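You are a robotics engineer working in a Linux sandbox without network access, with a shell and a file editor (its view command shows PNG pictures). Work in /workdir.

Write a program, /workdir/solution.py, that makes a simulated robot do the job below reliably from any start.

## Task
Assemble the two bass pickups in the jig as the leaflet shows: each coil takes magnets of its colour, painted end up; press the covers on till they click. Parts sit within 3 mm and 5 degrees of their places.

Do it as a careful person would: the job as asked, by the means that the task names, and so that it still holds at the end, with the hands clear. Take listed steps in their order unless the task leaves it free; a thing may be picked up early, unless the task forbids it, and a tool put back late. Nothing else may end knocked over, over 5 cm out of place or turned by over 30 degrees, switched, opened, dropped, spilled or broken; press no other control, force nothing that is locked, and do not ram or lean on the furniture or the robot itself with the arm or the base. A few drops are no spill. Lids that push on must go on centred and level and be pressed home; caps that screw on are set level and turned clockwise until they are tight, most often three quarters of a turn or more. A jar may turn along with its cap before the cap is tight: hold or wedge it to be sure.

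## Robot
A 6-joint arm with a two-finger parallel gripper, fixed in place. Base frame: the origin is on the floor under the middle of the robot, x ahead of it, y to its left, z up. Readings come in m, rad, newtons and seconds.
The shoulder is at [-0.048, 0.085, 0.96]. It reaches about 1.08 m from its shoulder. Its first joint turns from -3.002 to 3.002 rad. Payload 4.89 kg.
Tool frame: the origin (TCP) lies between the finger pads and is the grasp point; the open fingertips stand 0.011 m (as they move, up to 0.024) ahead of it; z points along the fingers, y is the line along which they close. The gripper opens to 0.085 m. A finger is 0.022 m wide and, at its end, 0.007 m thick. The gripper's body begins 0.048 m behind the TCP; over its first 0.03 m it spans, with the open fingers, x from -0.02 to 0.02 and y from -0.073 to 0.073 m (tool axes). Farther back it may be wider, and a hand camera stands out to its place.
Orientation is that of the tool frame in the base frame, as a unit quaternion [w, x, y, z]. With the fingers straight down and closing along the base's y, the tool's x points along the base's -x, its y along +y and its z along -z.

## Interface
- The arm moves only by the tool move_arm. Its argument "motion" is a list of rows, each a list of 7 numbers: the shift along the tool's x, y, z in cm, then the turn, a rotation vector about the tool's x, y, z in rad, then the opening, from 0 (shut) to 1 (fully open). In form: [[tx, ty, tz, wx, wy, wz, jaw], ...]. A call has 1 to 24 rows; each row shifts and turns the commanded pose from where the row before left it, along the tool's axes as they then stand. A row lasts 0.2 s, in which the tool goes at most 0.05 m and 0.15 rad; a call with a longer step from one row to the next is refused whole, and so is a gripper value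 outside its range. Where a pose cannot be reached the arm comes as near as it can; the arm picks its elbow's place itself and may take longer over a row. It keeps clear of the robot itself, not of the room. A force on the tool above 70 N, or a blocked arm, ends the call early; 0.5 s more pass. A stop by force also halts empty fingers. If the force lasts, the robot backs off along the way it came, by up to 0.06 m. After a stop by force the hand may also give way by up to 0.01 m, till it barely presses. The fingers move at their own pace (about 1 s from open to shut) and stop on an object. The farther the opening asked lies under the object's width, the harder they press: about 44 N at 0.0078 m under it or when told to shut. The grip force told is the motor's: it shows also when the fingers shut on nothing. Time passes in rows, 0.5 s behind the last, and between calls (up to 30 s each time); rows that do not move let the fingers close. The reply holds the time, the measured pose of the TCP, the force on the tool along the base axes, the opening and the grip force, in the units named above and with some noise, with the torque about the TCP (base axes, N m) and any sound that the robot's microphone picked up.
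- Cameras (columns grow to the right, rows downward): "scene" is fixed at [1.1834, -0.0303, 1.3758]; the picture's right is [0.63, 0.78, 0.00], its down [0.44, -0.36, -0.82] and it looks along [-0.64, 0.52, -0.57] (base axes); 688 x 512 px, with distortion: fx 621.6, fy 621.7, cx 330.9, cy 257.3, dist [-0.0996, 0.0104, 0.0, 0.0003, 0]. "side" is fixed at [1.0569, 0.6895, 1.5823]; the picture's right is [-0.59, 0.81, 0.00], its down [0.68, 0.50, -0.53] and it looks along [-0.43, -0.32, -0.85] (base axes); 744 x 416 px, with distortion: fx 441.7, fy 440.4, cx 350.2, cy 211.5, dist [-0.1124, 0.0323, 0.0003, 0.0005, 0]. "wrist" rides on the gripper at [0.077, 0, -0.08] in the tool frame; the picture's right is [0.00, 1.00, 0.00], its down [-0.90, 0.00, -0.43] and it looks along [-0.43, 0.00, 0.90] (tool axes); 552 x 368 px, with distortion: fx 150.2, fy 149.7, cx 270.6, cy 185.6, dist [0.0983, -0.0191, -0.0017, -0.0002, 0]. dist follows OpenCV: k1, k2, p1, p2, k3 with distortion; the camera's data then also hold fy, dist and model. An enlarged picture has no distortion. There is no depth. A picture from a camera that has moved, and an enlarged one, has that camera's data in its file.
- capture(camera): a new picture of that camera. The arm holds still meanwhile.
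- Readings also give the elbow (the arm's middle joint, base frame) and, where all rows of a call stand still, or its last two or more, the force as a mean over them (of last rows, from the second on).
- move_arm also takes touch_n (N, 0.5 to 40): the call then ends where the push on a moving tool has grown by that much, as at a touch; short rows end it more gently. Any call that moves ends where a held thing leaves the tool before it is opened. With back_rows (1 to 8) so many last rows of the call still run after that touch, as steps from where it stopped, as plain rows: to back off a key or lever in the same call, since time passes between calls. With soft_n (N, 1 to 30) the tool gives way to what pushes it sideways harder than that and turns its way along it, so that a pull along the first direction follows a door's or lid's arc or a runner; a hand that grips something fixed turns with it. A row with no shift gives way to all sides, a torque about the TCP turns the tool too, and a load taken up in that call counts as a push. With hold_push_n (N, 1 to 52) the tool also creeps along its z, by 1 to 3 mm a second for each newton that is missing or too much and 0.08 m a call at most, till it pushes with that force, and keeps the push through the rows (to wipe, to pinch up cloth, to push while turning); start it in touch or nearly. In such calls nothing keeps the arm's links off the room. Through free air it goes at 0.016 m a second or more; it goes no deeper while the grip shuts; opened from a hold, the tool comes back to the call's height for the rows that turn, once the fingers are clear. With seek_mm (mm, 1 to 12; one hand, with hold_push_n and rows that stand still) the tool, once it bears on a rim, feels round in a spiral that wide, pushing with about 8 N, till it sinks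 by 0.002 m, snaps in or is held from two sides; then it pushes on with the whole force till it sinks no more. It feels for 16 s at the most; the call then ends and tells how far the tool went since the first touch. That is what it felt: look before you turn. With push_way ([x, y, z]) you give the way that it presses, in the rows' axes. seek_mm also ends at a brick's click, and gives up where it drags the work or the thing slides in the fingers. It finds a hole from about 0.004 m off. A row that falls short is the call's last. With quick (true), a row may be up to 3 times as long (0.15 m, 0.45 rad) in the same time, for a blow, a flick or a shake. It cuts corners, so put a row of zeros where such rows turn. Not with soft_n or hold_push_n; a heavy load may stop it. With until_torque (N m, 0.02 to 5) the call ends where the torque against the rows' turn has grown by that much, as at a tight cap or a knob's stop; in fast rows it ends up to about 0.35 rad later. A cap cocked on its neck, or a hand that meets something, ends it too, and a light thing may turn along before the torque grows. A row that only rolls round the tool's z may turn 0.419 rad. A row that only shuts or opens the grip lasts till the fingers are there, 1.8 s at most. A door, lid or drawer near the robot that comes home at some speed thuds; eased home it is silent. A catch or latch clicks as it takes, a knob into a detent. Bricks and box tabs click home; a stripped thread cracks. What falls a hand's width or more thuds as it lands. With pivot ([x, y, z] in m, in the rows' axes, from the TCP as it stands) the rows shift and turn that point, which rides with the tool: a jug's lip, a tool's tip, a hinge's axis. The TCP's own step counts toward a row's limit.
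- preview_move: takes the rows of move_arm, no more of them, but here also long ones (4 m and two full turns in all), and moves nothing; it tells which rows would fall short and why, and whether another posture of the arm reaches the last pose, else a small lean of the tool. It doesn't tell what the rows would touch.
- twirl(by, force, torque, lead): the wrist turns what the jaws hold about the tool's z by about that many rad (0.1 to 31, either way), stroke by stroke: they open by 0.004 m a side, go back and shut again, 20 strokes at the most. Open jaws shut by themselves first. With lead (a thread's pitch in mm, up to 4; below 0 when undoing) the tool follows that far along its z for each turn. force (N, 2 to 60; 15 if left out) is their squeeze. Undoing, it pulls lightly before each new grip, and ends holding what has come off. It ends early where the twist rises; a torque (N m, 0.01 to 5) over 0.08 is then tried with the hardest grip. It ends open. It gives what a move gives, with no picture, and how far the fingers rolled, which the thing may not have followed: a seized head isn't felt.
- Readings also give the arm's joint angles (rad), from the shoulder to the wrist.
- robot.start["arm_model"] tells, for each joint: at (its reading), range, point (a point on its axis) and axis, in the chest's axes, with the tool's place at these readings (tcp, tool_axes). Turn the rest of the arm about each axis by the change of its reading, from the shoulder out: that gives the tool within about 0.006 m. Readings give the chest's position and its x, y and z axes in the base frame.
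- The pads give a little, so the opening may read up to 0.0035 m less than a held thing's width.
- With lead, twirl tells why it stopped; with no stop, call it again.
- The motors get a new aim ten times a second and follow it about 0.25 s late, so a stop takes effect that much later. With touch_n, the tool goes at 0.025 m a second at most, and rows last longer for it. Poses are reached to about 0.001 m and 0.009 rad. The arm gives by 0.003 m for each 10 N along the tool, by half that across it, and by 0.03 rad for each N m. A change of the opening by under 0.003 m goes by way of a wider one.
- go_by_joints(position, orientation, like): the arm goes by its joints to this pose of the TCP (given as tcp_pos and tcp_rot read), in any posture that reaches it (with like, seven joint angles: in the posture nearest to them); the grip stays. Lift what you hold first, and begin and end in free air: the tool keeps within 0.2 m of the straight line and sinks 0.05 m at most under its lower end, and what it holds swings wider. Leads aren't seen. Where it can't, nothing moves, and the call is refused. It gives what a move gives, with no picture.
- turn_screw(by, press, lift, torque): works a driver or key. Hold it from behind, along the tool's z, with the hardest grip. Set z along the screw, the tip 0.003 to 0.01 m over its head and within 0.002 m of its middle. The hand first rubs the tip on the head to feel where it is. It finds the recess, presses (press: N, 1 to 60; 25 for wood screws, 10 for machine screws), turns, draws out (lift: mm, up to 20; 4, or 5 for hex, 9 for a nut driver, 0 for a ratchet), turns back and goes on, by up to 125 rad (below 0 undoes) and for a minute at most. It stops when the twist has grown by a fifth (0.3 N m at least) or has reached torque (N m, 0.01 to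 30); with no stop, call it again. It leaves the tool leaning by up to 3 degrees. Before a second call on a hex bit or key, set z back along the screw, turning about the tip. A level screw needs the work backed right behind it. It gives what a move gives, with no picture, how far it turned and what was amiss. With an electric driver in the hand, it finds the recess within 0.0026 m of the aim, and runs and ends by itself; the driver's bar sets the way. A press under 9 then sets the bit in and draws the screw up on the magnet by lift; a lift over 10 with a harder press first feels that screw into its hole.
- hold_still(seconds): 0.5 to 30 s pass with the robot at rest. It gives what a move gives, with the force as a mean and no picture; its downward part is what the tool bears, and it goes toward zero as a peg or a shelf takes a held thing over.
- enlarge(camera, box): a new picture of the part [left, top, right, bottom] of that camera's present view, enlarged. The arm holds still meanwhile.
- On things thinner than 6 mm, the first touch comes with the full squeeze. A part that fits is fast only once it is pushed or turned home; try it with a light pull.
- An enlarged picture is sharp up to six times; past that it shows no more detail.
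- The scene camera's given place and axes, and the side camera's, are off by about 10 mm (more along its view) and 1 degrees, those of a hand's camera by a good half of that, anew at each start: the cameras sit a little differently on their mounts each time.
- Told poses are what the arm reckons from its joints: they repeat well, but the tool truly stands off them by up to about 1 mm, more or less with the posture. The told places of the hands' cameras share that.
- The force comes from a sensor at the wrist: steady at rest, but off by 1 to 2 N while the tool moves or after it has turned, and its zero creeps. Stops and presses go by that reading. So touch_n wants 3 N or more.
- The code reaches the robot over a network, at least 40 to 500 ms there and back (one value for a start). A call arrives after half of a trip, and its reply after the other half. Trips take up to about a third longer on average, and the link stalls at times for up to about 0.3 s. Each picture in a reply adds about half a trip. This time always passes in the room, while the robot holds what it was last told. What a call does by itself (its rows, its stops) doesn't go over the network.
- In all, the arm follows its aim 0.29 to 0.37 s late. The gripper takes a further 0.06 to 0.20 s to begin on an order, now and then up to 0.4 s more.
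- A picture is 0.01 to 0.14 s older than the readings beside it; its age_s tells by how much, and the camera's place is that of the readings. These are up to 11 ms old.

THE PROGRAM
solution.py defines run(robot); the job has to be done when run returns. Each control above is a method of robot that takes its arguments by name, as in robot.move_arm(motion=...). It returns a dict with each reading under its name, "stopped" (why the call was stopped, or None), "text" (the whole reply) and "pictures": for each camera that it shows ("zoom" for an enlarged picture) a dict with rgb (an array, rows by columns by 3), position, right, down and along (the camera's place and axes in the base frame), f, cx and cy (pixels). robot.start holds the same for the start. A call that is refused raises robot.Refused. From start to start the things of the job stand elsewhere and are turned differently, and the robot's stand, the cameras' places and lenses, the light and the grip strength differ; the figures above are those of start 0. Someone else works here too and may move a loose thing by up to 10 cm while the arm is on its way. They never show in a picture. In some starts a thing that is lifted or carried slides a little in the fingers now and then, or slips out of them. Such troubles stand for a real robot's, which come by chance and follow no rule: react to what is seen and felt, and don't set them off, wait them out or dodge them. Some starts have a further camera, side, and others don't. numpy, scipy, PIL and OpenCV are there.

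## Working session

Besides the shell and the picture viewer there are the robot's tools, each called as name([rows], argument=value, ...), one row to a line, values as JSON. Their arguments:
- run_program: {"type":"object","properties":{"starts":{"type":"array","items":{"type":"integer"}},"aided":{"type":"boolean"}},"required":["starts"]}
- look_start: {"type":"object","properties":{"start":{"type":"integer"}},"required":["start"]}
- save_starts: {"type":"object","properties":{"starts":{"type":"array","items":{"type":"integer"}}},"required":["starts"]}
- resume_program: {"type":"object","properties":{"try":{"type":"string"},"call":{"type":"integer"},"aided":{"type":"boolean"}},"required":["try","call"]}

Start 0 reads:
clock: 0.0
tcp_pos: [0.2847, 0.5016, 1.0105]
tcp_rot: [0.001, 0.0, 1.0, 0.0]
force: [0.0, 0.0, 0.0]
wrist_torque: [0.0, 0.0, 0.0]
gripper_width: 0.085
grip_force: 0.0
joint angles: [0.904, 0.147, 0.0, 1.756, 1.904, 1.571, 0.904]
elbow: [0.093, 0.0529, 1.3801]
chest position: [0.0001, 0.0001, 0.9601]
chest axes: [[1.0, -0.0002, 0.0], [0.0002, 1.0, 0.0], [0.0, 0.0, 1.0]]
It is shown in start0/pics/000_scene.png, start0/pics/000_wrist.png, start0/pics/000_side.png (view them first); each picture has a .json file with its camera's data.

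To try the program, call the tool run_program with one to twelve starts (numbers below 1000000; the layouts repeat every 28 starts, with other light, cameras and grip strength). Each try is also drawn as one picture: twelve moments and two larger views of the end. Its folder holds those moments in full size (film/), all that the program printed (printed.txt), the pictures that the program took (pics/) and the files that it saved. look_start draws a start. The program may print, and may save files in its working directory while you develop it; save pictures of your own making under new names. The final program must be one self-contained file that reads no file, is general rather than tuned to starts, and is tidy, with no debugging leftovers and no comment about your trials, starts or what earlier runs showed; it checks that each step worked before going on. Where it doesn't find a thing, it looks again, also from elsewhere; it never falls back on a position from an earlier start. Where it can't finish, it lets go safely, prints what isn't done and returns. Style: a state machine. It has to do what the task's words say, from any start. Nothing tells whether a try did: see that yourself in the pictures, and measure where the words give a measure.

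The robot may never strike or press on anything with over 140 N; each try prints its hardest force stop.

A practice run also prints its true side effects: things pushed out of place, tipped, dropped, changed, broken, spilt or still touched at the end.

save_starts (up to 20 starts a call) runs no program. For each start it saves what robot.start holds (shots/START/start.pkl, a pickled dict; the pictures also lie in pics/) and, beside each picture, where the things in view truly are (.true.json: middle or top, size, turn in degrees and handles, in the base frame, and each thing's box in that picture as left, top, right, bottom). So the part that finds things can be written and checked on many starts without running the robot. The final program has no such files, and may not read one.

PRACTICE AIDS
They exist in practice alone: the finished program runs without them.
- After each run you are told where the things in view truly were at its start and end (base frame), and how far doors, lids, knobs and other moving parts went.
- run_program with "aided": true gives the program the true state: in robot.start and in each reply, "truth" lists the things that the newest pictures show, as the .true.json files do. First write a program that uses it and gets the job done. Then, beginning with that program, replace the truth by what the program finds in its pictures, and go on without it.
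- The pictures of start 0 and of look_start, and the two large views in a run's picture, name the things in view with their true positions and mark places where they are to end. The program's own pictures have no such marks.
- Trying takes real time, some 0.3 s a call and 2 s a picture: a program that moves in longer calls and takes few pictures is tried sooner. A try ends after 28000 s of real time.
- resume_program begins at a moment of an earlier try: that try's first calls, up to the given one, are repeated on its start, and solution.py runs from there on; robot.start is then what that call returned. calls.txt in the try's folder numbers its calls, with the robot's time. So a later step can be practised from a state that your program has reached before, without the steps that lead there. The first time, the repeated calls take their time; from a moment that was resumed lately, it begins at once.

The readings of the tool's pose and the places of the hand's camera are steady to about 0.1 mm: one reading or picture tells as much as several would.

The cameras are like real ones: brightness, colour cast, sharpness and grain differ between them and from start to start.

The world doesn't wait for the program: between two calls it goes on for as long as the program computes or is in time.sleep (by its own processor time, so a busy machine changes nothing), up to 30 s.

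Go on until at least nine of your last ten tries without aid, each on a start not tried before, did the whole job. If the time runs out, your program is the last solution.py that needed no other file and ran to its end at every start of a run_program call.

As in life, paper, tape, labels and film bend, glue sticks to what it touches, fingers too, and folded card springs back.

```bash
cd /workdir; ls -laR . | head -50; cat start0/pics/*.json; nproc; free -g; python -c "import sys,cv2,scipy,numpy;print(sys.version,cv2.__version__,scipy.__version__,numpy.__version__)"; pip list 2>/dev/null
```

```text
.:
total 16
drwxr-xr-x  4 agent agent 4096 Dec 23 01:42 .
drwxr-xr-x 22 root  root  4096 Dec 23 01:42 ..
drwxr-xr-x  2 agent agent 4096 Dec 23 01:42 pics
drwxr-xr-x  3 agent agent 4096 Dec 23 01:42 start0

./pics:
total 8
drwxr-xr-x 2 agent agent 4096 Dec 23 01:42 .
drwxr-xr-x 4 agent agent 4096 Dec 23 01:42 ..

./start0:
total 12
drwxr-xr-x 3 agent agent 4096 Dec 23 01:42 .
drwxr-xr-x 4 agent agent 4096 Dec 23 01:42 ..
drwxr-xr-x 2 agent agent 4096 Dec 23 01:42 pics

./start0/pics:
total 1272
drwxr-xr-x 2 agent agent   4096 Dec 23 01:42 .
drwxr-xr-x 3 agent agent   4096 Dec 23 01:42 ..
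-rw-r--r-- 1 agent agent    271 Jan  1  1970 000_scene.json
-rw-r--r-- 1 agent agent 503373 Jan  1  1970 000_scene.png
-rw-r--r-- 1 agent agent    273 Jan  1  1970 000_side.json
-rw-r--r-- 1 agent agent 484357 Jan  1  1970 000_side.png
-rw-r--r-- 1 agent agent    275 Jan  1  1970 000_wrist.json
-rw-r--r-- 1 agent agent 290504 Jan  1  1970 000_wrist.png
{"position": [1.1834, -0.0303, 1.3758], "right": [0.6315, 0.7753, 0.0], "down": [0.4399, -0.3583, -0.8234], "along": [-0.6385, 0.52, -0.5674], "f": 621.6, "cx": 330.9, "cy": 257.3, "fy": 621.7, "dist": [-0.0996, 0.0104, 0.0, 0.0003, 0], "model": "radial", "age_s": 0.094}{"position": [1.0569, 0.6895, 1.5823], "right": [-0.5912, 0.8065, 0.0], "down": [0.6823, 0.5001, -0.5332], "along": [-0.43, -0.3152, -0.846], "f": 441.7, "cx": 350.2, "cy": 211.5, "fy": 440.4, "dist": [-0.1124, 0.0323, 0.0003, 0.0005, 0], "model": "radial", "age_s": 0.095}{"position": [0.2085, 0.5015, 1.0896], "right": [-0.0012, 1.0, 0.0008], "down": [0.9017, 0.0008, 0.4323], "along": [0.4323, 0.0012, -0.9017], "f": 150.2, "cx": 270.6, "cy": 185.6, "fy": 149.7, "dist": [0.0983, -0.0191, -0.0017, -0.0002, 0], "model": "radial", "age_s": 0.052}2
               total        used        free      shared  buff/cache   available
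Mem:               3           0           3           0           0           3
Swap:              0           0           0
3.13.15 (main, Aug  5 2026, 12:25:43) [GCC 15.3.0] 4.12.0 1.16.1 2.3.5
```

View /workdir/start0/pics/000_scene.png

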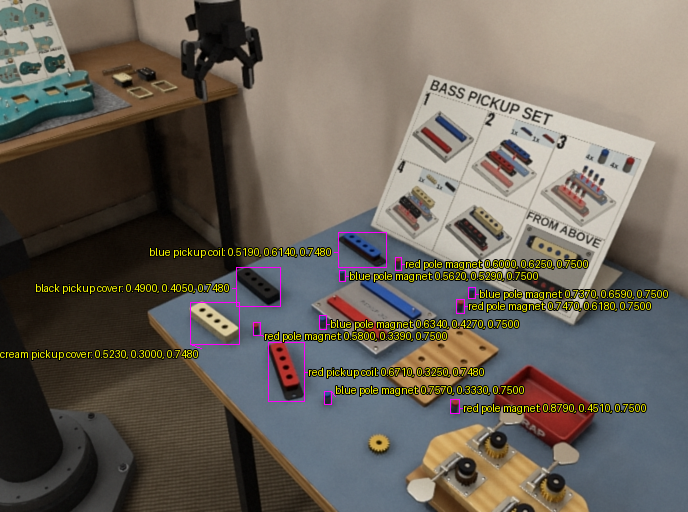

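View /workdir/start0/pics/000_wrist.png

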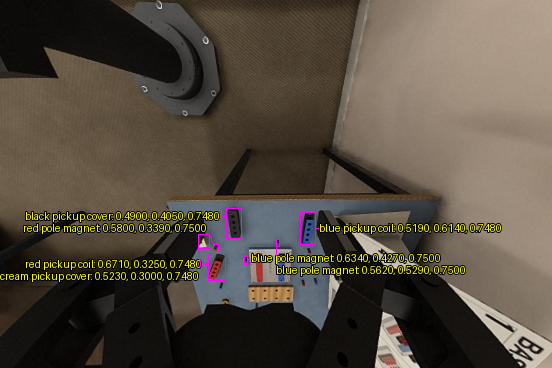

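View /workdir/start0/pics/000_side.png

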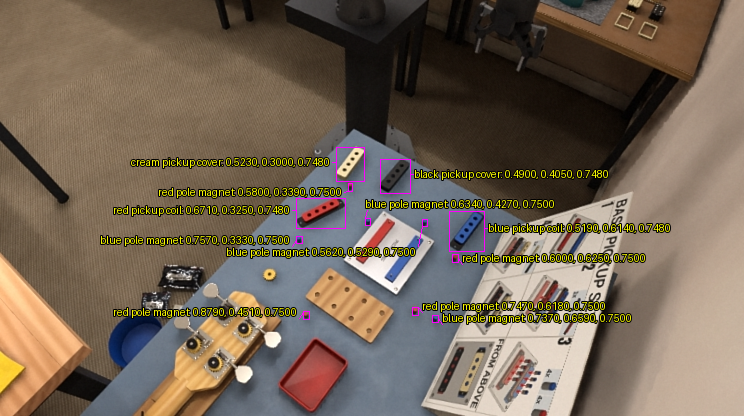

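save_starts(starts=[0,1,2,3,4,5,6,7,8,9,10,11,12,13])

```text
shots/0: start.pkl, pics/000_scene.true.json, pics/000_wrist.true.json, pics/000_side.true.json
shots/1: start.pkl, pics/000_scene.true.json, pics/000_wrist.true.json, pics/000_side.true.json
shots/2: start.pkl, pics/000_scene.true.json, pics/000_wrist.true.json, pics/000_side.true.json
shots/3: start.pkl, pics/000_scene.true.json, pics/000_wrist.true.json, pics/000_side.true.json
shots/4: start.pkl, pics/000_scene.true.json, pics/000_wrist.true.json, pics/000_side.true.json
shots/5: start.pkl, pics/000_scene.true.json, pics/000_wrist.true.json, pics/000_side.true.json
shots/6: start.pkl, pics/000_scene.true.json, pics/000_wrist.true.json, pics/000_side.true.json
shots/7: start.pkl, pics/000_scene.true.json, pics/000_wrist.true.json, pics/000_side.true.json
shots/8: start.pkl, pics/000_scene.true.json, pics/000_wrist.true.json, pics/000_side.true.json
shots/9: start.pkl, pics/000_scene.true.json, pics/000_wrist.true.json, pics/000_side.true.json
shots/10: start.pkl, pics/000_scene.true.json, pics/000_wrist.true.json, pics/000_side.true.json
shots/11: start.pkl, pics/000_scene.true.json, pics/000_wrist.true.json, pics/000_side.true.json
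shots/12: start.pkl, pics/000_scene.true.json, pics/000_wrist.true.json, pics/000_side.true.json
shots/13: start.pkl, pics/000_scene.true.json, pics/000_wrist.true.json, pics/000_side.true.json
```

```bash
cd /workdir; ls -R shots/0; cat shots/0/pics/*scene.true.json; python -c "
import pickle
s=pickle.load(open('shots/0/start.pkl','rb'))
for k,v in s.items():
    if k!='pictures': print(k,v)
for k,v in s['pictures'].items(): print(k,{a:b for a,b in v.items() if a!='rgb'})
"
```

```text
shots/0:
pics
start.pkl

shots/0/pics:
000_scene.json
000_scene.png
000_scene.true.json
000_side.json
000_side.png
000_side.true.json
000_wrist.json
000_wrist.png
000_wrist.true.json
{"time_s": 0.0, "things": [{"name": "red pickup coil", "centre": [0.671, 0.325, 0.748], "size": [0.114, 0.027, 0.016], "yaw": 157.0, "tilt": 0, "foot_top_z": [0.74, 0.755], "box": [268, 342, 304, 401]}, {"name": "red pole magnet", "centre": [0.747, 0.618, 0.75], "size": [0.01, 0.01, 0.019], "yaw": 152.0, "tilt": 0, "foot_top_z": [0.74, 0.759], "box": [456, 299, 464, 313]}, {"name": "red pole magnet", "centre": [0.879, 0.451, 0.75], "size": [0.01, 0.01, 0.019], "yaw": -27.0, "tilt": 0, "foot_top_z": [0.74, 0.759], "box": [450, 399, 459, 413]}, {"name": "red pole magnet", "centre": [0.58, 0.339, 0.75], "size": [0.01, 0.01, 0.019], "yaw": 134.0, "tilt": 0, "foot_top_z": [0.74, 0.759], "box": [253, 322, 260, 335]}, {"name": "red pole magnet", "centre": [0.6, 0.625, 0.75], "size": [0.01, 0.01, 0.019], "yaw": 160.0, "tilt": 0, "foot_top_z": [0.74, 0.759], "box": [395, 257, 401, 270]}, {"name": "blue pickup coil", "centre": [0.519, 0.614, 0.748], "size": [0.114, 0.027, 0.016], "yaw": 177.0, "tilt": 0, "foot_top_z": [0.74, 0.755], "box": [338, 232, 386, 267]}, {"name": "blue pole magnet", "centre": [0.634, 0.427, 0.75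], "size": [0.01, 0.01, 0.019], "yaw": -19.0, "tilt": 0, "foot_top_z": [0.74, 0.759], "box": [319, 315, 326, 329]}, {"name": "blue pole magnet", "centre": [0.562, 0.529, 0.75], "size": [0.01, 0.01, 0.019], "yaw": 76.0, "tilt": 0, "foot_top_z": [0.74, 0.759], "box": [339, 270, 345, 281]}, {"name": "blue pole magnet", "centre": [0.737, 0.659, 0.75], "size": [0.01, 0.01, 0.019], "yaw": -38.0, "tilt": 0, "foot_top_z": [0.74, 0.759], "box": [468, 287, 475, 298]}, {"name": "blue pole magnet", "centre": [0.757, 0.333, 0.75], "size": [0.01, 0.01, 0.019], "yaw": 64.0, "tilt": 0, "foot_top_z": [0.74, 0.759], "box": [324, 391, 331, 404]}, {"name": "black pickup cover", "centre": [0.49, 0.405, 0.748], "size": [0.094, 0.026, 0.016], "yaw": -180.0, "tilt": 0, "foot_top_z": [0.74, 0.756], "box": [236, 267, 280, 306]}, {"name": "cream pickup cover", "centre": [0.523, 0.3, 0.748], "size": [0.094, 0.026, 0.016], "yaw": 6.0, "tilt": 0, "foot_top_z": [0.74, 0.756], "box": [190, 302, 239, 344]}]}stopped None
text clock: 0.0
tcp_pos: [0.2847, 0.5016, 1.0105]
tcp_rot: [0.001, 0.0, 1.0, 0.0]
force: [0.0, 0.0, 0.0]
wrist_torque: [0.0, 0.0, 0.0]
gripper_width: 0.085
grip_force: 0.0
joint angles: [0.904, 0.147, 0.0, 1.756, 1.904, 1.571, 0.904]
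elbow: [0.093, 0.0529, 1.3801]
chest position: [0.0001, 0.0001, 0.9601]
chest axes: [[1.0, -0.0002, 0.0], [0.0002, 1.0, 0.0], [0.0, 0.0, 1.0]]
clock 0.0
tcp_pos [0.2847, 0.5016, 1.0105]
tcp_rot [0.001, 0.0, 1.0, 0.0]
force [0.0, 0.0, 0.0]
wrist_torque [0.0, 0.0, 0.0]
gripper_width 0.085
grip_force 0.0
joint angles [0.904, 0.147, 0.0, 1.756, 1.904, 1.571, 0.904]
elbow [0.093, 0.0529, 1.3801]
chest position [0.0001, 0.0001, 0.9601]
chest axes [[1.0, -0.0002, 0.0], [0.0002, 1.0, 0.0], [0.0, 0.0, 1.0]]
arm_model {'at': [0.90391, 0.14713, 0.0, 1.75667, 1.90433, 1.57167, 0.90373], 'range': [[-2.96706, 2.96706], [-1.65806, 1.95477], [0.0, 0.0], [0.03491, 2.86234], [-1.15192, 4.76475], [-2.96706, 2.96706], [-3.05433, 3.05433]], 'point': [[0.06, 0.0, 0.0], [-0.0484, 0.0854, 0.0], [-0.0484, 0.0854, 0.0], [0.0931, 0.0533, 0.4204], [0.3222, 0.3444, 0.2922], [0.2224, 0.423, 0.2922], [0.2843, 0.5015, 0.1923]], 'axis': [[0.0, 0.0, 1.0], [-0.7858, 0.6185, 0.0], [0.0, 0.0, 0.0], [-0.7858, 0.6185, 0.0], [0.7858, -0.6185, 0.0], [-0.6185, -0.7858, -0.0005], [0.0009, -0.0001, -1.0]], 'slides': [False, False, False, False, False, False, False], 'tcp': [0.2845, 0.5015, 0.0502], 'tool_axes': [[-1.0, -0.0002, -0.0009], [-0.0002, 1.0, -0.0001], [0.0009, -0.0001, -1.0]]}
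scene {'position': array([ 1.1834, -0.0303,  1.3758]), 'right': array([0.6315, 0.7753, 0.    ]), 'down': array([ 0.4399, -0.3583, -0.8234]), 'along': array([-0.6385,  0.52  , -0.5674]), 'f': 621.6, 'cx': 330.9, 'cy': 257.3, 'fy': 621.7, 'dist': array([-0.0996,  0.0104,  0.    ,  0.0003,  0.    ]), 'model': 'radial', 'age_s': 0.094}
wrist {'position': array([0.2085, 0.5015, 1.0896]), 'right': array([-1.2e-03,  1.0e+00,  8.0e-04]), 'down': array([9.017e-01, 8.000e-04, 4.323e-01]), 'along': array([ 0.4323,  0.0012, -0.9017]), 'f': 150.2, 'cx': 270.6, 'cy': 185.6, 'fy': 149.7, 'dist': array([ 0.0983, -0.0191, -0.0017, -0.0002,  0.    ]), 'model': 'radial', 'age_s': 0.052}
side {'position': array([1.0569, 0.6895, 1.5823]), 'right': array([-0.5912,  0.8065,  0.    ]), 'down': array([ 0.6823,  0.5001, -0.5332]), 'along': array([-0.43  , -0.3152, -0.846 ]), 'f': 441.7, 'cx': 350.2, 'cy': 211.5, 'fy': 440.4, 'dist': array([-0.1124,  0.0323,  0.0003,  0.0005,  0.    ]), 'model': 'radial', 'age_s': 0.095}
```

save_starts(starts=[14,15,16,17,18,19,20,21,22,23,24,25,26,27])

```text
shots/14: start.pkl, pics/000_scene.true.json, pics/000_wrist.true.json, pics/000_side.true.json
shots/15: start.pkl, pics/000_scene.true.json, pics/000_wrist.true.json, pics/000_side.true.json
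shots/16: start.pkl, pics/000_scene.true.json, pics/000_wrist.true.json, pics/000_side.true.json
shots/17: start.pkl, pics/000_scene.true.json, pics/000_wrist.true.json, pics/000_side.true.json
shots/18: start.pkl, pics/000_scene.true.json, pics/000_wrist.true.json, pics/000_side.true.json
shots/19: start.pkl, pics/000_scene.true.json, pics/000_wrist.true.json, pics/000_side.true.json
shots/20: start.pkl, pics/000_scene.true.json, pics/000_wrist.true.json, pics/000_side.true.json
shots/21: start.pkl, pics/000_scene.true.json, pics/000_wrist.true.json, pics/000_side.true.json
shots/22: start.pkl, pics/000_scene.true.json, pics/000_wrist.true.json, pics/000_side.true.json
shots/23: start.pkl, pics/000_scene.true.json, pics/000_wrist.true.json, pics/000_side.true.json
shots/24: start.pkl, pics/000_scene.true.json, pics/000_wrist.true.json, pics/000_side.true.json
shots/25: start.pkl, pics/000_scene.true.json, pics/000_wrist.true.json, pics/000_side.true.json
shots/26: start.pkl, pics/000_scene.true.json, pics/000_wrist.true.json, pics/000_side.true.json
shots/27: start.pkl, pics/000_scene.true.json, pics/000_wrist.true.json, pics/000_side.true.json
```

```bash
cd /workdir; mkdir -p dev; cat > dev/mont.py <<'E'
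import cv2,numpy as np,sys
def mont(ims,cols,w=None,h=None):
    w=w or max(i.shape[1] for i in ims); h=h or max(i.shape[0] for i in ims)
    rows=(len(ims)+cols-1)//cols
    o=np.zeros((rows*h,cols*w,3),np.uint8)
    for k,i in enumerate(ims):
        s=min(w/i.shape[1],h/i.shape[0])
        if s<1: i=cv2.resize(i,None,fx=s,fy=s,interpolation=cv2.INTER_AREA)
        i=i[:h,:w]
        o[k//cols*h:k//cols*h+i.shape[0],k%cols*w:k%cols*w+i.shape[1]]=i
    return o
if __name__=='__main__':
    out=sys.argv[1];cols=int(sys.argv[2])
    ims=[]
    for f in sys.argv[3:]:
        i=cv2.imread(f); cv2.putText(i,f[-34:],(2,12),0,0.45,(0,255,255),1); ims.append(i)
    cv2.imwrite(out,mont(ims,cols))
E
python dev/mont.py dev/m1.png 3 shots/{1,2,3,4,5,6}/pics/000_scene.png
python dev/mont.py dev/m2.png 3 shots/{7,8,9,10,11,12}/pics/000_scene.png
python -c "
import pickle,json,numpy as np
np.set_printoptions(precision=3,suppress=True)
for i in range(28):
    s=pickle.load(open(f'shots/{i}/start.pkl','rb'))
    p=s['pictures']
    t=json.load(open(f'shots/{i}/pics/000_scene.true.json'))['things']
    print(i,s['tcp_pos'],s['tcp_rot'],s['chest position'][2],[(k,v['rgb'].shape[:2],v['f'],v['model']) for k,v in p.items()],p['scene']['position'],len(t),set(x['tilt'] for x in t),set(x['foot_top_z'][0] for x in t))
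"
```

```text
0 [0.2847, 0.5016, 1.0105] [0.001, 0.0, 1.0, 0.0] 0.9601 [('scene', (512, 688), 621.6, 'radial'), ('wrist', (368, 552), 150.2, 'radial'), ('side', (416, 744), 441.7, 'radial')] [ 1.183 -0.03   1.376] 12 {0} {0.74}
1 [0.1994, 0.4964, 1.0482] [-0.001, 0.0, 1.0, 0.001] 0.9599 [('scene', (512, 688), 639.1, 'radial'), ('wrist', (368, 552), 150.2, 'radial'), ('side', (416, 744), 433.0, 'radial')] [ 0.952 -0.031  1.433] 12 {0} {0.74}
2 [0.56, -0.0262, 1.0738] [0.0, 0.0, 1.0, 0.0] 0.9599 [('scene', (512, 688), 639.1, 'radial'), ('wrist', (368, 552), 150.2, 'radial'), ('side', (416, 744), 535.1, 'radial')] [ 0.986 -0.049  1.521] 13 {0} {0.74}
3 [0.3654, 0.4153, 1.0445] [-0.001, 0.0, 1.0, -0.001] 0.9598 [('scene', (512, 688), 578.5, 'radial'), ('wrist', (368, 552), 150.2, 'radial'), ('side', (416, 744), 492.7, 'radial')] [1.049 0.211 1.589] 13 {0} {0.74}
4 [0.1505, 0.5726, 1.0169] [0.0, 0.001, 1.0, 0.0] 0.9601 [('scene', (512, 688), 530.9, 'radial'), ('wrist', (368, 552), 150.2, 'radial'), ('side', (416, 744), 535.1, 'radial')] [1.2   0.156 1.478] 12 {0} {0.74}
5 [0.5738, 0.1799, 1.0886] [0.0, 0.0, 1.0, 0.0] 0.96 [('scene', (512, 688), 586.4, 'radial'), ('wrist', (368, 552), 150.2, 'radial'), ('side', (416, 744), 535.1, 'radial')] [1.246 0.11  1.425] 13 {0} {0.74}
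6 [0.585, 0.0526, 0.9988] [-0.001, 0.0, 1.0, 0.001] 0.96 [('scene', (512, 688), 639.1, 'radial'), ('wrist', (368, 552), 150.2, 'radial'), ('side', (416, 744), 535.1, 'radial')] [ 1.003 -0.074  1.397] 16 {0} {0.74, 0.814, 0.801, 0.809}
7 [0.1561, 0.5855, 1.0529] [0.0, 0.0, 1.0, 0.0] 0.9601 [('scene', (512, 688), 585.0, 'radial'), ('wrist', (368, 552), 150.2, 'radial'), ('side', (416, 744), 535.1, 'radial')] [1.038 0.156 1.514] 13 {0} {0.74}
8 [0.1217, 0.4721, 1.0181] [0.0, 0.0, 1.0, 0.001] 0.96 [('scene', (512, 688), 639.1, 'radial'), ('wrist', (368, 552), 150.2, 'radial'), ('side', (416, 744), 421.8, 'radial')] [ 1.01  -0.095  1.461] 12 {0} {0.74}
9 [0.4796, 0.0076, 0.9938] [0.0, 0.0, 1.0, 0.0] 0.9601 [('scene', (512, 688), 596.9, 'radial'), ('wrist', (368, 552), 150.2, 'radial'), ('side', (416, 744), 535.1, 'radial')] [ 1.138 -0.166  1.332] 12 {0} {0.74}
10 [0.5507, 0.105, 1.0398] [0.001, 0.001, 1.0, 0.0] 0.96 [('scene', (512, 688), 580.1, 'radial'), ('wrist', (368, 552), 150.2, 'radial'), ('side', (416, 744), 518.1, 'radial')] [ 1.239 -0.033  1.328] 16 {0} {0.74, 0.814, 0.801, 0.809}
11 [0.5709, 0.2971, 1.0157] [0.0, -0.001, 1.0, 0.0] 0.9601 [('scene', (512, 688), 639.1, 'radial'), ('wrist', (368, 552), 150.2, 'radial'), ('side', (416, 744), 535.1, 'radial')] [-0.182  0.255  1.318] 16 {0} {0.74, 0.814, 0.801}
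12 [0.5551, 0.2676, 1.0421] [-0.001, 0.0, 1.0, 0.0] 0.9601 [('scene', (512, 688), 639.1, 'radial'), ('wrist', (368, 552), 150.2, 'radial'), ('side', (416, 744), 535.1, 'radial')] [1.048 0.216 1.537] 16 {0} {0.74, 0.814, 0.801}
13 [0.5603, -0.1488, 1.0552] [0.0, 0.0, 1.0, 0.0] 0.96 [('scene', (512, 688), 564.7, 'radial'), ('wrist', (368, 552), 150.2, 'radial'), ('side', (416, 744), 474.9, 'radial')] [ 1.017 -0.086  1.589] 12 {0} {0.74}
14 [0.1111, 0.4576, 1.0645] [-0.001, 0.001, 1.0, 0.0] 0.9601 [('scene', (512, 688), 554.4, 'radial'), ('wrist', (368, 552), 150.2, 'radial'), ('side', (416, 744), 535.1, 'radial')] [ 0.99  -0.089  1.414] 12 {0} {0.74}
15 [0.5622, 0.0681, 0.9987] [0.0, 0.001, 1.0, 0.0] 0.96 [('scene', (512, 688), 630.3, 'radial'), ('wrist', (368, 552), 150.2, 'radial'), ('side', (416, 744), 535.1, 'radial')] [ 1.229 -0.066  1.404] 13 {0} {0.74}
16 [0.572, 0.271, 1.0679] [0.001, 0.001, 1.0, 0.0] 0.9597 [('scene', (512, 688), 639.1, 'radial'), ('wrist', (368, 552), 150.2, 'radial'), ('side', (416, 744), 535.1, 'radial')] [ 1.054 -0.16   1.421] 13 {0} {0.74, 0.743}
17 [0.2458, 0.4412, 1.0821] [-0.001, 0.002, 1.0, -0.001] 0.9602 [('scene', (512, 688), 619.8, 'radial'), ('wrist', (368, 552), 150.2, 'radial'), ('side', (416, 744), 524.6, 'radial')] [0.967 0.021 1.498] 12 {0} {0.74}
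18 [0.5602, -0.0163, 1.0877] [0.0, 0.0, 1.0, 0.0] 0.96 [('scene', (512, 688), 639.1, 'radial'), ('wrist', (368, 552), 150.2, 'radial'), ('side', (416, 744), 535.1, 'radial')] [-0.029  0.288  1.47 ] 12 {0} {0.74}
19 [0.5807, 0.134, 1.071] [0.0, 0.001, 1.0, 0.0] 0.9601 [('scene', (512, 688), 634.5, 'radial'), ('wrist', (368, 552), 150.2, 'radial'), ('side', (416, 744), 535.1, 'radial')] [0.146 0.03  1.58 ] 16 {0} {0.74, 0.814, 0.801}
20 [0.5404, 0.1465, 1.0734] [0.0, 0.0, 1.0, 0.0] 0.96 [('scene', (512, 688), 639.1, 'radial'), ('wrist', (368, 552), 150.2, 'radial'), ('side', (416, 744), 519.3, 'radial')] [1.04  0.086 1.417] 16 {0} {0.74, 0.814, 0.801, 0.809}
21 [0.4204, 0.2042, 1.0112] [0.001, 0.0, 1.0, 0.001] 0.9599 [('scene', (512, 688), 639.1, 'radial'), ('wrist', (368, 552), 150.2, 'radial'), ('side', (416, 744), 521.5, 'radial')] [ 1.067 -0.023  1.322] 13 {0} {0.74, 0.743}
22 [0.0743, 0.4698, 1.0082] [0.0, 0.0, 1.0, -0.001] 0.9602 [('scene', (512, 688), 567.0, 'radial'), ('wrist', (368, 552), 150.2, 'radial'), ('side', (416, 744), 535.1, 'radial')] [1.247 0.332 1.462] 12 {0} {0.74}
23 [0.2083, 0.4141, 1.0098] [0.0, 0.0, 1.0, 0.0] 0.96 [('scene', (512, 688), 588.7, 'radial'), ('wrist', (368, 552), 150.2, 'radial'), ('side', (416, 744), 511.6, 'radial')] [0.961 0.327 1.586] 12 {0} {0.74}
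24 [0.5401, 0.1493, 0.9972] [0.0, 0.0, 1.0, 0.001] 0.96 [('scene', (512, 688), 630.1, 'radial'), ('wrist', (368, 552), 150.2, 'radial'), ('side', (416, 744), 505.1, 'radial')] [1.176 0.12  1.395] 13 {0} {0.74}
25 [0.585, 0.0285, 0.9851] [0.0, 0.0, 1.0, 0.0] 0.9601 [('scene', (512, 688), 583.4, 'radial'), ('wrist', (368, 552), 150.2, 'radial'), ('side', (416, 744), 535.1, 'radial')] [1.273 0.071 1.43 ] 13 {0} {0.74}
26 [0.596, 0.1756, 1.0679] [0.0, 0.0, 1.0, 0.0] 0.96 [('scene', (512, 688), 623.1, 'radial'), ('wrist', (368, 552), 150.2, 'radial'), ('side', (416, 744), 476.7, 'radial')] [1.104 0.238 1.411] 16 {0} {0.74, 0.814, 0.801, 0.809}
27 [0.3846, 0.2114, 1.0782] [0.001, 0.0, 1.0, 0.0] 0.9601 [('scene', (512, 688), 605.4, 'radial'), ('wrist', (368, 552), 150.2, 'radial'), ('side', (416, 744), 535.1, 'radial')] [1.081 0.066 1.402] 12 {0, 90} {0.74, 0.738}
```

View /workdir/dev/m1.png

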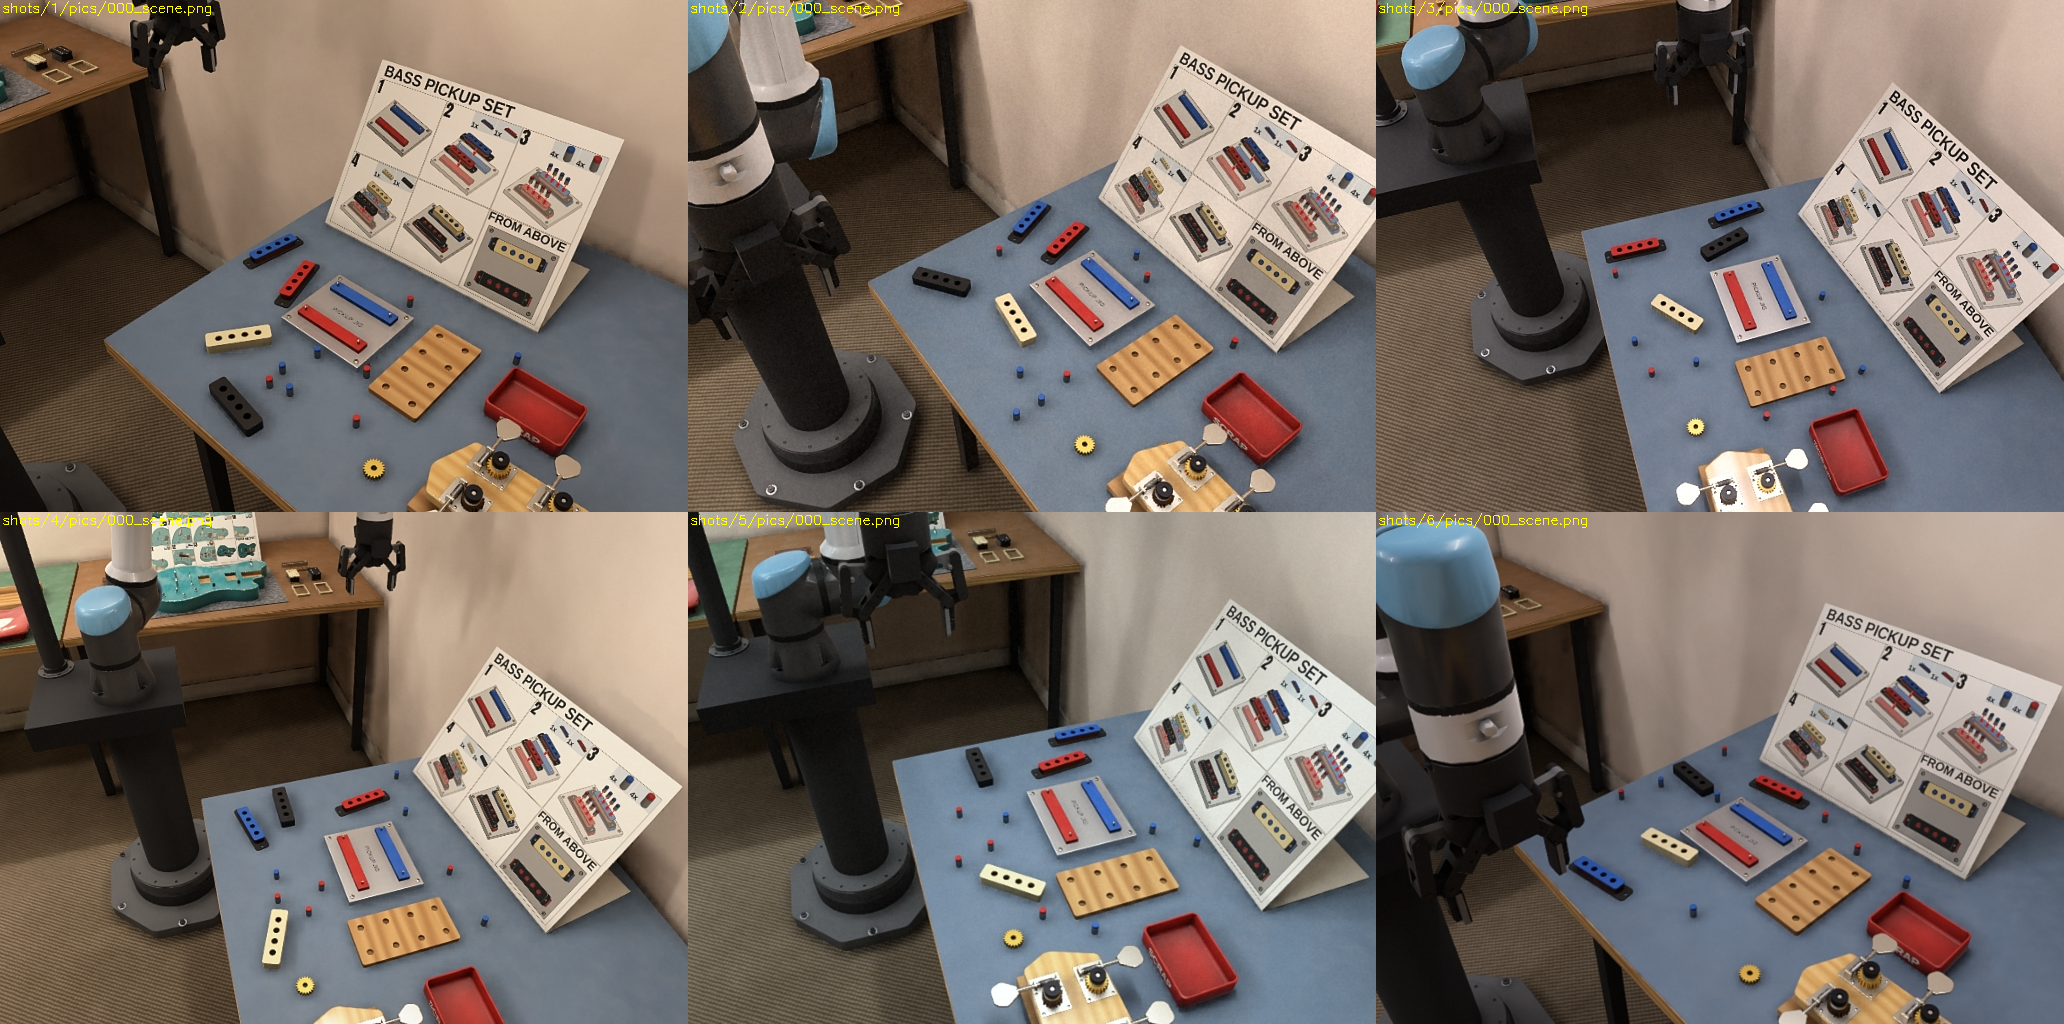

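View /workdir/dev/m2.png

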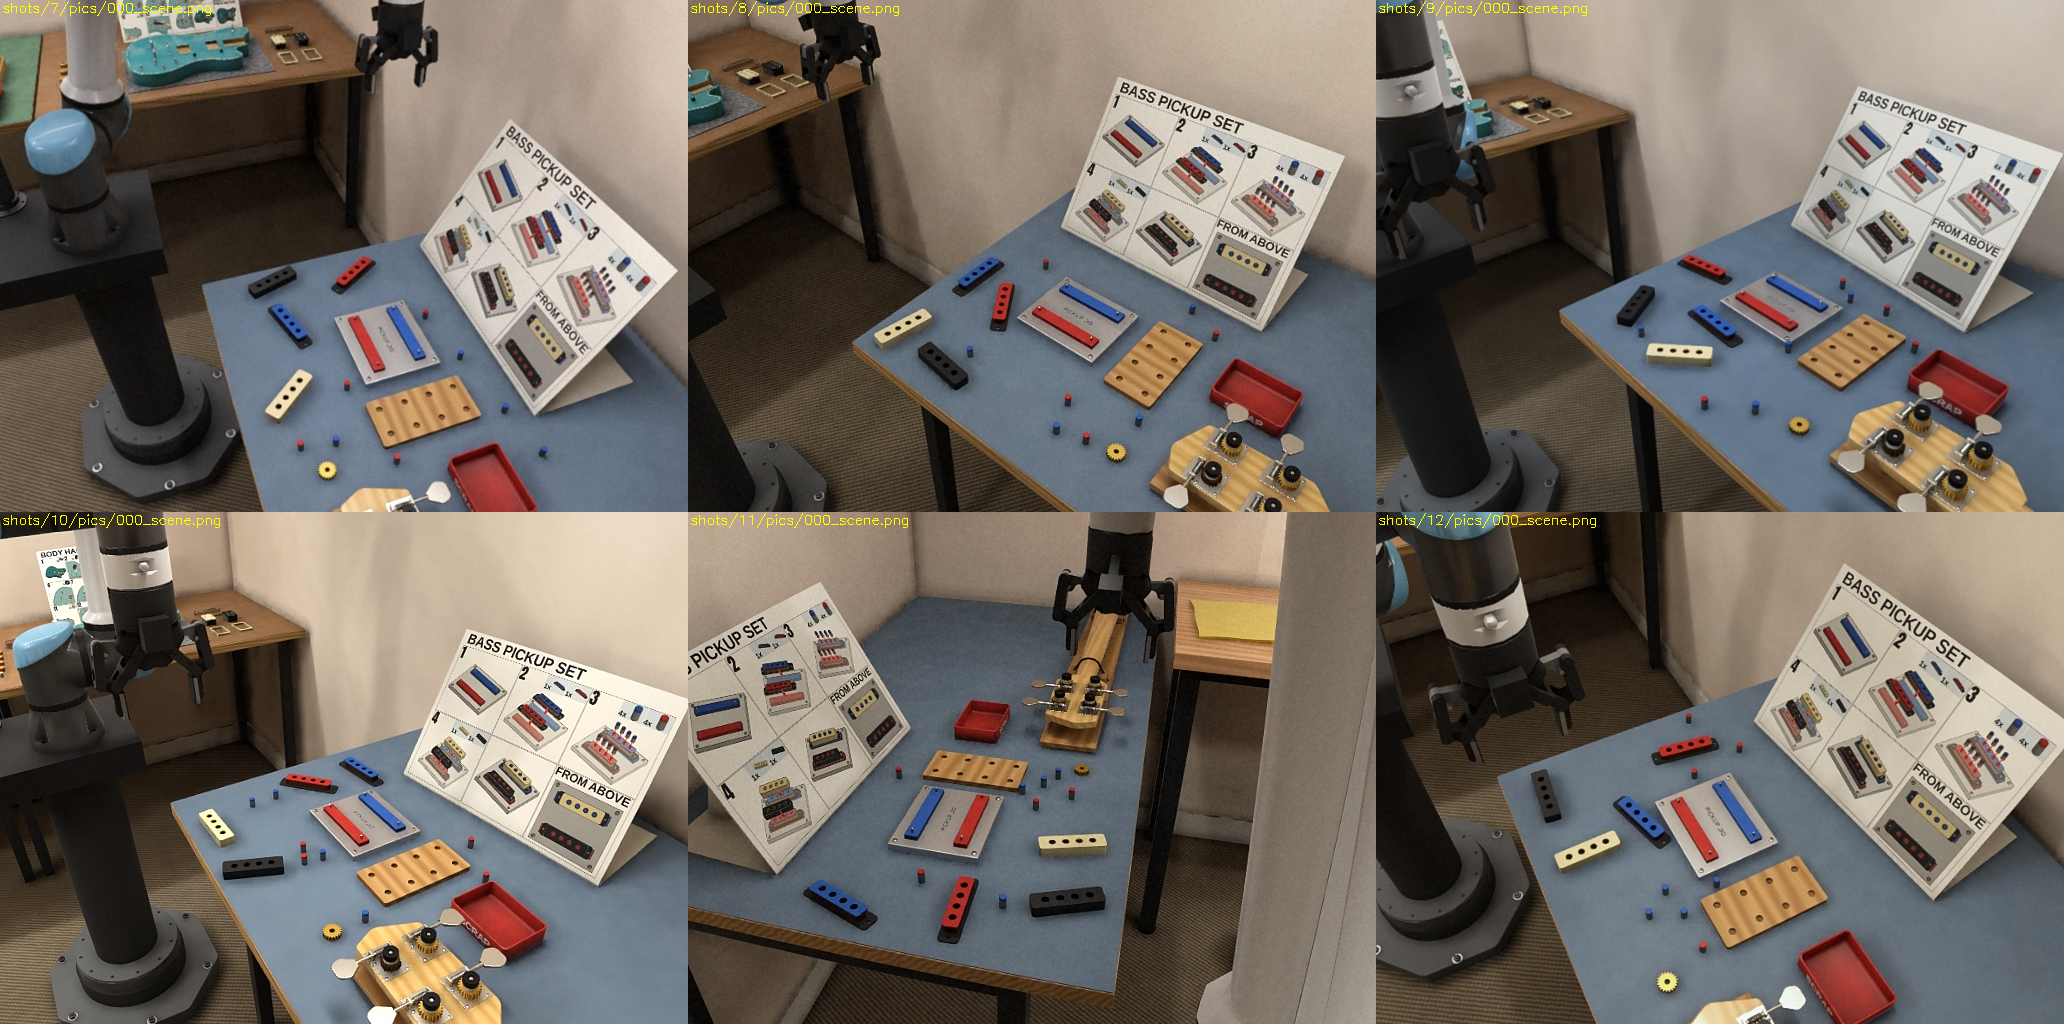

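```bash
cd /workdir; python -c "
import pickle,json,numpy as np,collections
for i in range(28):
    t=json.load(open(f'shots/{i}/pics/000_scene.true.json'))['things']
    std=('red pickup coil','blue pickup coil','red pole magnet','blue pole magnet','black pickup cover','cream pickup cover')
    print(i,[sum(x['name']==n for x in t) for n in std],set(tuple(x['size']) for x in t if x['name'] in std) if i%9==0 else '',[(x['name'],x['centre']) for x in t if x['name'] not in std or x['tilt'] or x['foot_top_z'][0]!=0.74])
"
```

```text
0 [1, 1, 4, 4, 1, 1] {(0.01, 0.01, 0.019), (0.094, 0.026, 0.016), (0.114, 0.027, 0.016)} []
1 [1, 1, 4, 4, 1, 1]  []
2 [1, 1, 4, 4, 1, 1]  [('spare gear wheel', [0.705, 0.235, 0.744])]
3 [1, 1, 4, 4, 1, 1]  [('leaflet', [0.595, 0.727, 0.873])]
4 [1, 1, 4, 4, 1, 1]  []
5 [1, 1, 4, 4, 1, 1]  [('spare gear wheel', [0.805, 0.235, 0.744])]
6 [1, 1, 4, 4, 1, 1]  [('spare gear wheel', [0.655, 0.285, 0.744]), ('thumb nut', [0.779, 0.293, 0.818]), ('nylon thrust washer', [0.779, 0.293, 0.812]), ('stripped gear wheel', [0.779, 0.293, 0.805])]
7 [1, 1, 4, 4, 1, 1]  [('leaflet', [0.469, 0.712, 0.873])]
8 [1, 1, 4, 4, 1, 1]  []
9 [1, 1, 4, 4, 1, 1] {(0.01, 0.01, 0.019), (0.094, 0.026, 0.016), (0.114, 0.027, 0.016)} []
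10 [1, 1, 4, 4, 1, 1]  [('spare gear wheel', [0.755, 0.235, 0.744]), ('thumb nut', [0.879, 0.243, 0.818]), ('nylon thrust washer', [0.879, 0.243, 0.812]), ('stripped gear wheel', [0.879, 0.243, 0.805])]
11 [1, 1, 4, 4, 1, 1]  [('spare gear wheel', [0.705, 0.335, 0.744]), ('thumb nut', [0.829, 0.343, 0.818]), ('stripped gear wheel', [0.829, 0.343, 0.805]), ('thumb nut', [0.829, 0.397, 0.818])]
12 [1, 1, 4, 4, 1, 1]  [('spare gear wheel', [0.755, 0.335, 0.744]), ('thumb nut', [0.879, 0.343, 0.818]), ('stripped gear wheel', [0.879, 0.343, 0.805]), ('magnet rack', [0.71, 0.505, 0.744])]
13 [1, 1, 4, 4, 1, 1]  []
14 [1, 1, 4, 4, 1, 1]  []
15 [1, 1, 4, 4, 1, 1]  [('spare gear wheel', [0.855, 0.235, 0.744])]
16 [1, 1, 4, 4, 1, 1]  [('red pole magnet', [0.852, 0.427, 0.752]), ('spare gear wheel', [0.855, 0.285, 0.744])]
17 [1, 1, 4, 4, 1, 1]  []
18 [1, 1, 4, 4, 1, 1] {(0.01, 0.01, 0.019), (0.094, 0.026, 0.016), (0.114, 0.027, 0.016)} []
19 [1, 1, 4, 4, 1, 1]  [('spare gear wheel', [0.705, 0.235, 0.744]), ('thumb nut', [0.829, 0.243, 0.818]), ('stripped gear wheel', [0.829, 0.243, 0.805]), ('thumb nut', [0.829, 0.297, 0.818])]
20 [1, 1, 4, 4, 1, 1]  [('spare gear wheel', [0.655, 0.335, 0.744]), ('thumb nut', [0.779, 0.343, 0.818]), ('nylon thrust washer', [0.779, 0.343, 0.812]), ('stripped gear wheel', [0.779, 0.343, 0.805])]
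21 [1, 1, 4, 4, 1, 1]  [('blue pole magnet', [0.668, 0.484, 0.752]), ('spare gear wheel', [0.705, 0.335, 0.744])]
22 [1, 1, 4, 4, 1, 1]  []
23 [1, 1, 4, 4, 1, 1]  []
24 [1, 1, 4, 4, 1, 1]  [('spare gear wheel', [0.805, 0.335, 0.744])]
25 [1, 1, 4, 4, 1, 1]  [('spare gear wheel', [0.805, 0.285, 0.744])]
26 [1, 1, 4, 4, 1, 1]  [('spare gear wheel', [0.705, 0.285, 0.744]), ('thumb nut', [0.829, 0.293, 0.818]), ('nylon thrust washer', [0.829, 0.293, 0.812]), ('stripped gear wheel', [0.829, 0.293, 0.805])]
27 [1, 1, 4, 4, 1, 1] {(0.01, 0.01, 0.019), (0.094, 0.026, 0.016), (0.114, 0.027, 0.016)} [('blue pole magnet', [0.668, 0.655, 0.745])]
```

look_start(start=27)

```text
clock: 0.0
tcp_pos: [0.3846, 0.2114, 1.0782]
tcp_rot: [0.001, 0.0, 1.0, 0.0]
force: [0.0, 0.0, 0.0]
wrist_torque: [0.0, 0.0, 0.0]
gripper_width: 0.0853
grip_force: 0.1
joint angles: [0.225, -0.302, 0.0, 1.99, 1.689, 1.571, 0.223]
elbow: [-0.0648, -0.021, 1.3661]
chest position: [-0.0002, -0.0001, 0.9601]
chest axes: [[1.0, 0.0, 0.0], [0.0, 1.0, 0.0], [0.0, 0.0, 1.0]]
pictures: runs/003_start27/pics/000_scene.png, runs/003_start27/pics/000_wrist.png, runs/003_start27/pics/000_side.png
```

```bash
cd /workdir; python dev/mont.py dev/m1.png 3 shots/{16,21,27}/pics/000_scene.png shots/{16,21,27}/pics/000_side.png; python -c "
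import json,glob
seen={}
for f in sorted(glob.glob('shots/*/pics/*.true.json')):
    j=json.load(open(f))
    for x in j['things']:
        if x['name'] not in seen: seen[x['name']]=1; print(f,x)
    for k in j:
        if k not in ('things','time_s'): print(f,k,j[k])
"; grep -o '{[^{]*"tilt": 90[^}]*}' shots/27/pics/000_scene.true.json
```

```text
shots/0/pics/000_scene.true.json {'name': 'red pickup coil', 'centre': [0.671, 0.325, 0.748], 'size': [0.114, 0.027, 0.016], 'yaw': 157.0, 'tilt': 0, 'foot_top_z': [0.74, 0.755], 'box': [268, 342, 304, 401]}
shots/0/pics/000_scene.true.json {'name': 'red pole magnet', 'centre': [0.747, 0.618, 0.75], 'size': [0.01, 0.01, 0.019], 'yaw': 152.0, 'tilt': 0, 'foot_top_z': [0.74, 0.759], 'box': [456, 299, 464, 313]}
shots/0/pics/000_scene.true.json {'name': 'blue pickup coil', 'centre': [0.519, 0.614, 0.748], 'size': [0.114, 0.027, 0.016], 'yaw': 177.0, 'tilt': 0, 'foot_top_z': [0.74, 0.755], 'box': [338, 232, 386, 267]}
shots/0/pics/000_scene.true.json {'name': 'blue pole magnet', 'centre': [0.634, 0.427, 0.75], 'size': [0.01, 0.01, 0.019], 'yaw': -19.0, 'tilt': 0, 'foot_top_z': [0.74, 0.759], 'box': [319, 315, 326, 329]}
shots/0/pics/000_scene.true.json {'name': 'black pickup cover', 'centre': [0.49, 0.405, 0.748], 'size': [0.094, 0.026, 0.016], 'yaw': -180.0, 'tilt': 0, 'foot_top_z': [0.74, 0.756], 'box': [236, 267, 280, 306]}
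shots/0/pics/000_scene.true.json {'name': 'cream pickup cover', 'centre': [0.523, 0.3, 0.748], 'size': [0.094, 0.026, 0.016], 'yaw': 6.0, 'tilt': 0, 'foot_top_z': [0.74, 0.756], 'box': [190, 302, 239, 344]}
shots/10/pics/000_scene.true.json {'name': 'spare gear wheel', 'centre': [0.755, 0.235, 0.744], 'size': [0.026, 0.026, 0.008], 'yaw': 180.0, 'tilt': 0, 'foot_top_z': [0.74, 0.748], 'box': [322, 411, 342, 430]}
shots/10/pics/000_scene.true.json {'name': 'thumb nut', 'centre': [0.879, 0.243, 0.818], 'size': [0.018, 0.018, 0.008], 'yaw': 180.0, 'tilt': 0, 'foot_top_z': [0.814, 0.822], 'box': [382, 433, 400, 451]}
shots/10/pics/000_scene.true.json {'name': 'nylon thrust washer', 'centre': [0.879, 0.243, 0.812], 'size': [0.016, 0.016, 0.005], 'yaw': 180.0, 'tilt': 0, 'foot_top_z': [0.809, 0.814], 'box': [383, 446, 398, 452]}
shots/10/pics/000_scene.true.json {'name': 'stripped gear wheel', 'centre': [0.879, 0.243, 0.805], 'size': [0.026, 0.026, 0.008], 'yaw': 180.0, 'tilt': 0, 'foot_top_z': [0.801, 0.809], 'box': [380, 442, 401, 461]}
shots/12/pics/000_scene.true.json {'name': 'magnet rack', 'centre': [0.71, 0.505, 0.744], 'size': [0.08, 0.16, 0.009], 'yaw': 0.0, 'tilt': 0, 'foot_top_z': [0.74, 0.749], 'box': [325, 344, 452, 438]}
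shots/3/pics/000_scene.true.json {'name': 'leaflet', 'centre': [0.595, 0.727, 0.873], 'size': [0.42, 0.193, 0.265], 'yaw': 10.0, 'tilt': 0, 'foot_top_z': [0.74, 1.005], 'box': [421, 81, 697, 395]}
{"name": "blue pole magnet", "centre": [0.668, 0.655, 0.745], "size": [0.01, 0.01, 0.019], "yaw": 26.0, "tilt": 90, "foot_top_z": [0.738, 0.751], "box": [508, 309, 518, 320]}
```

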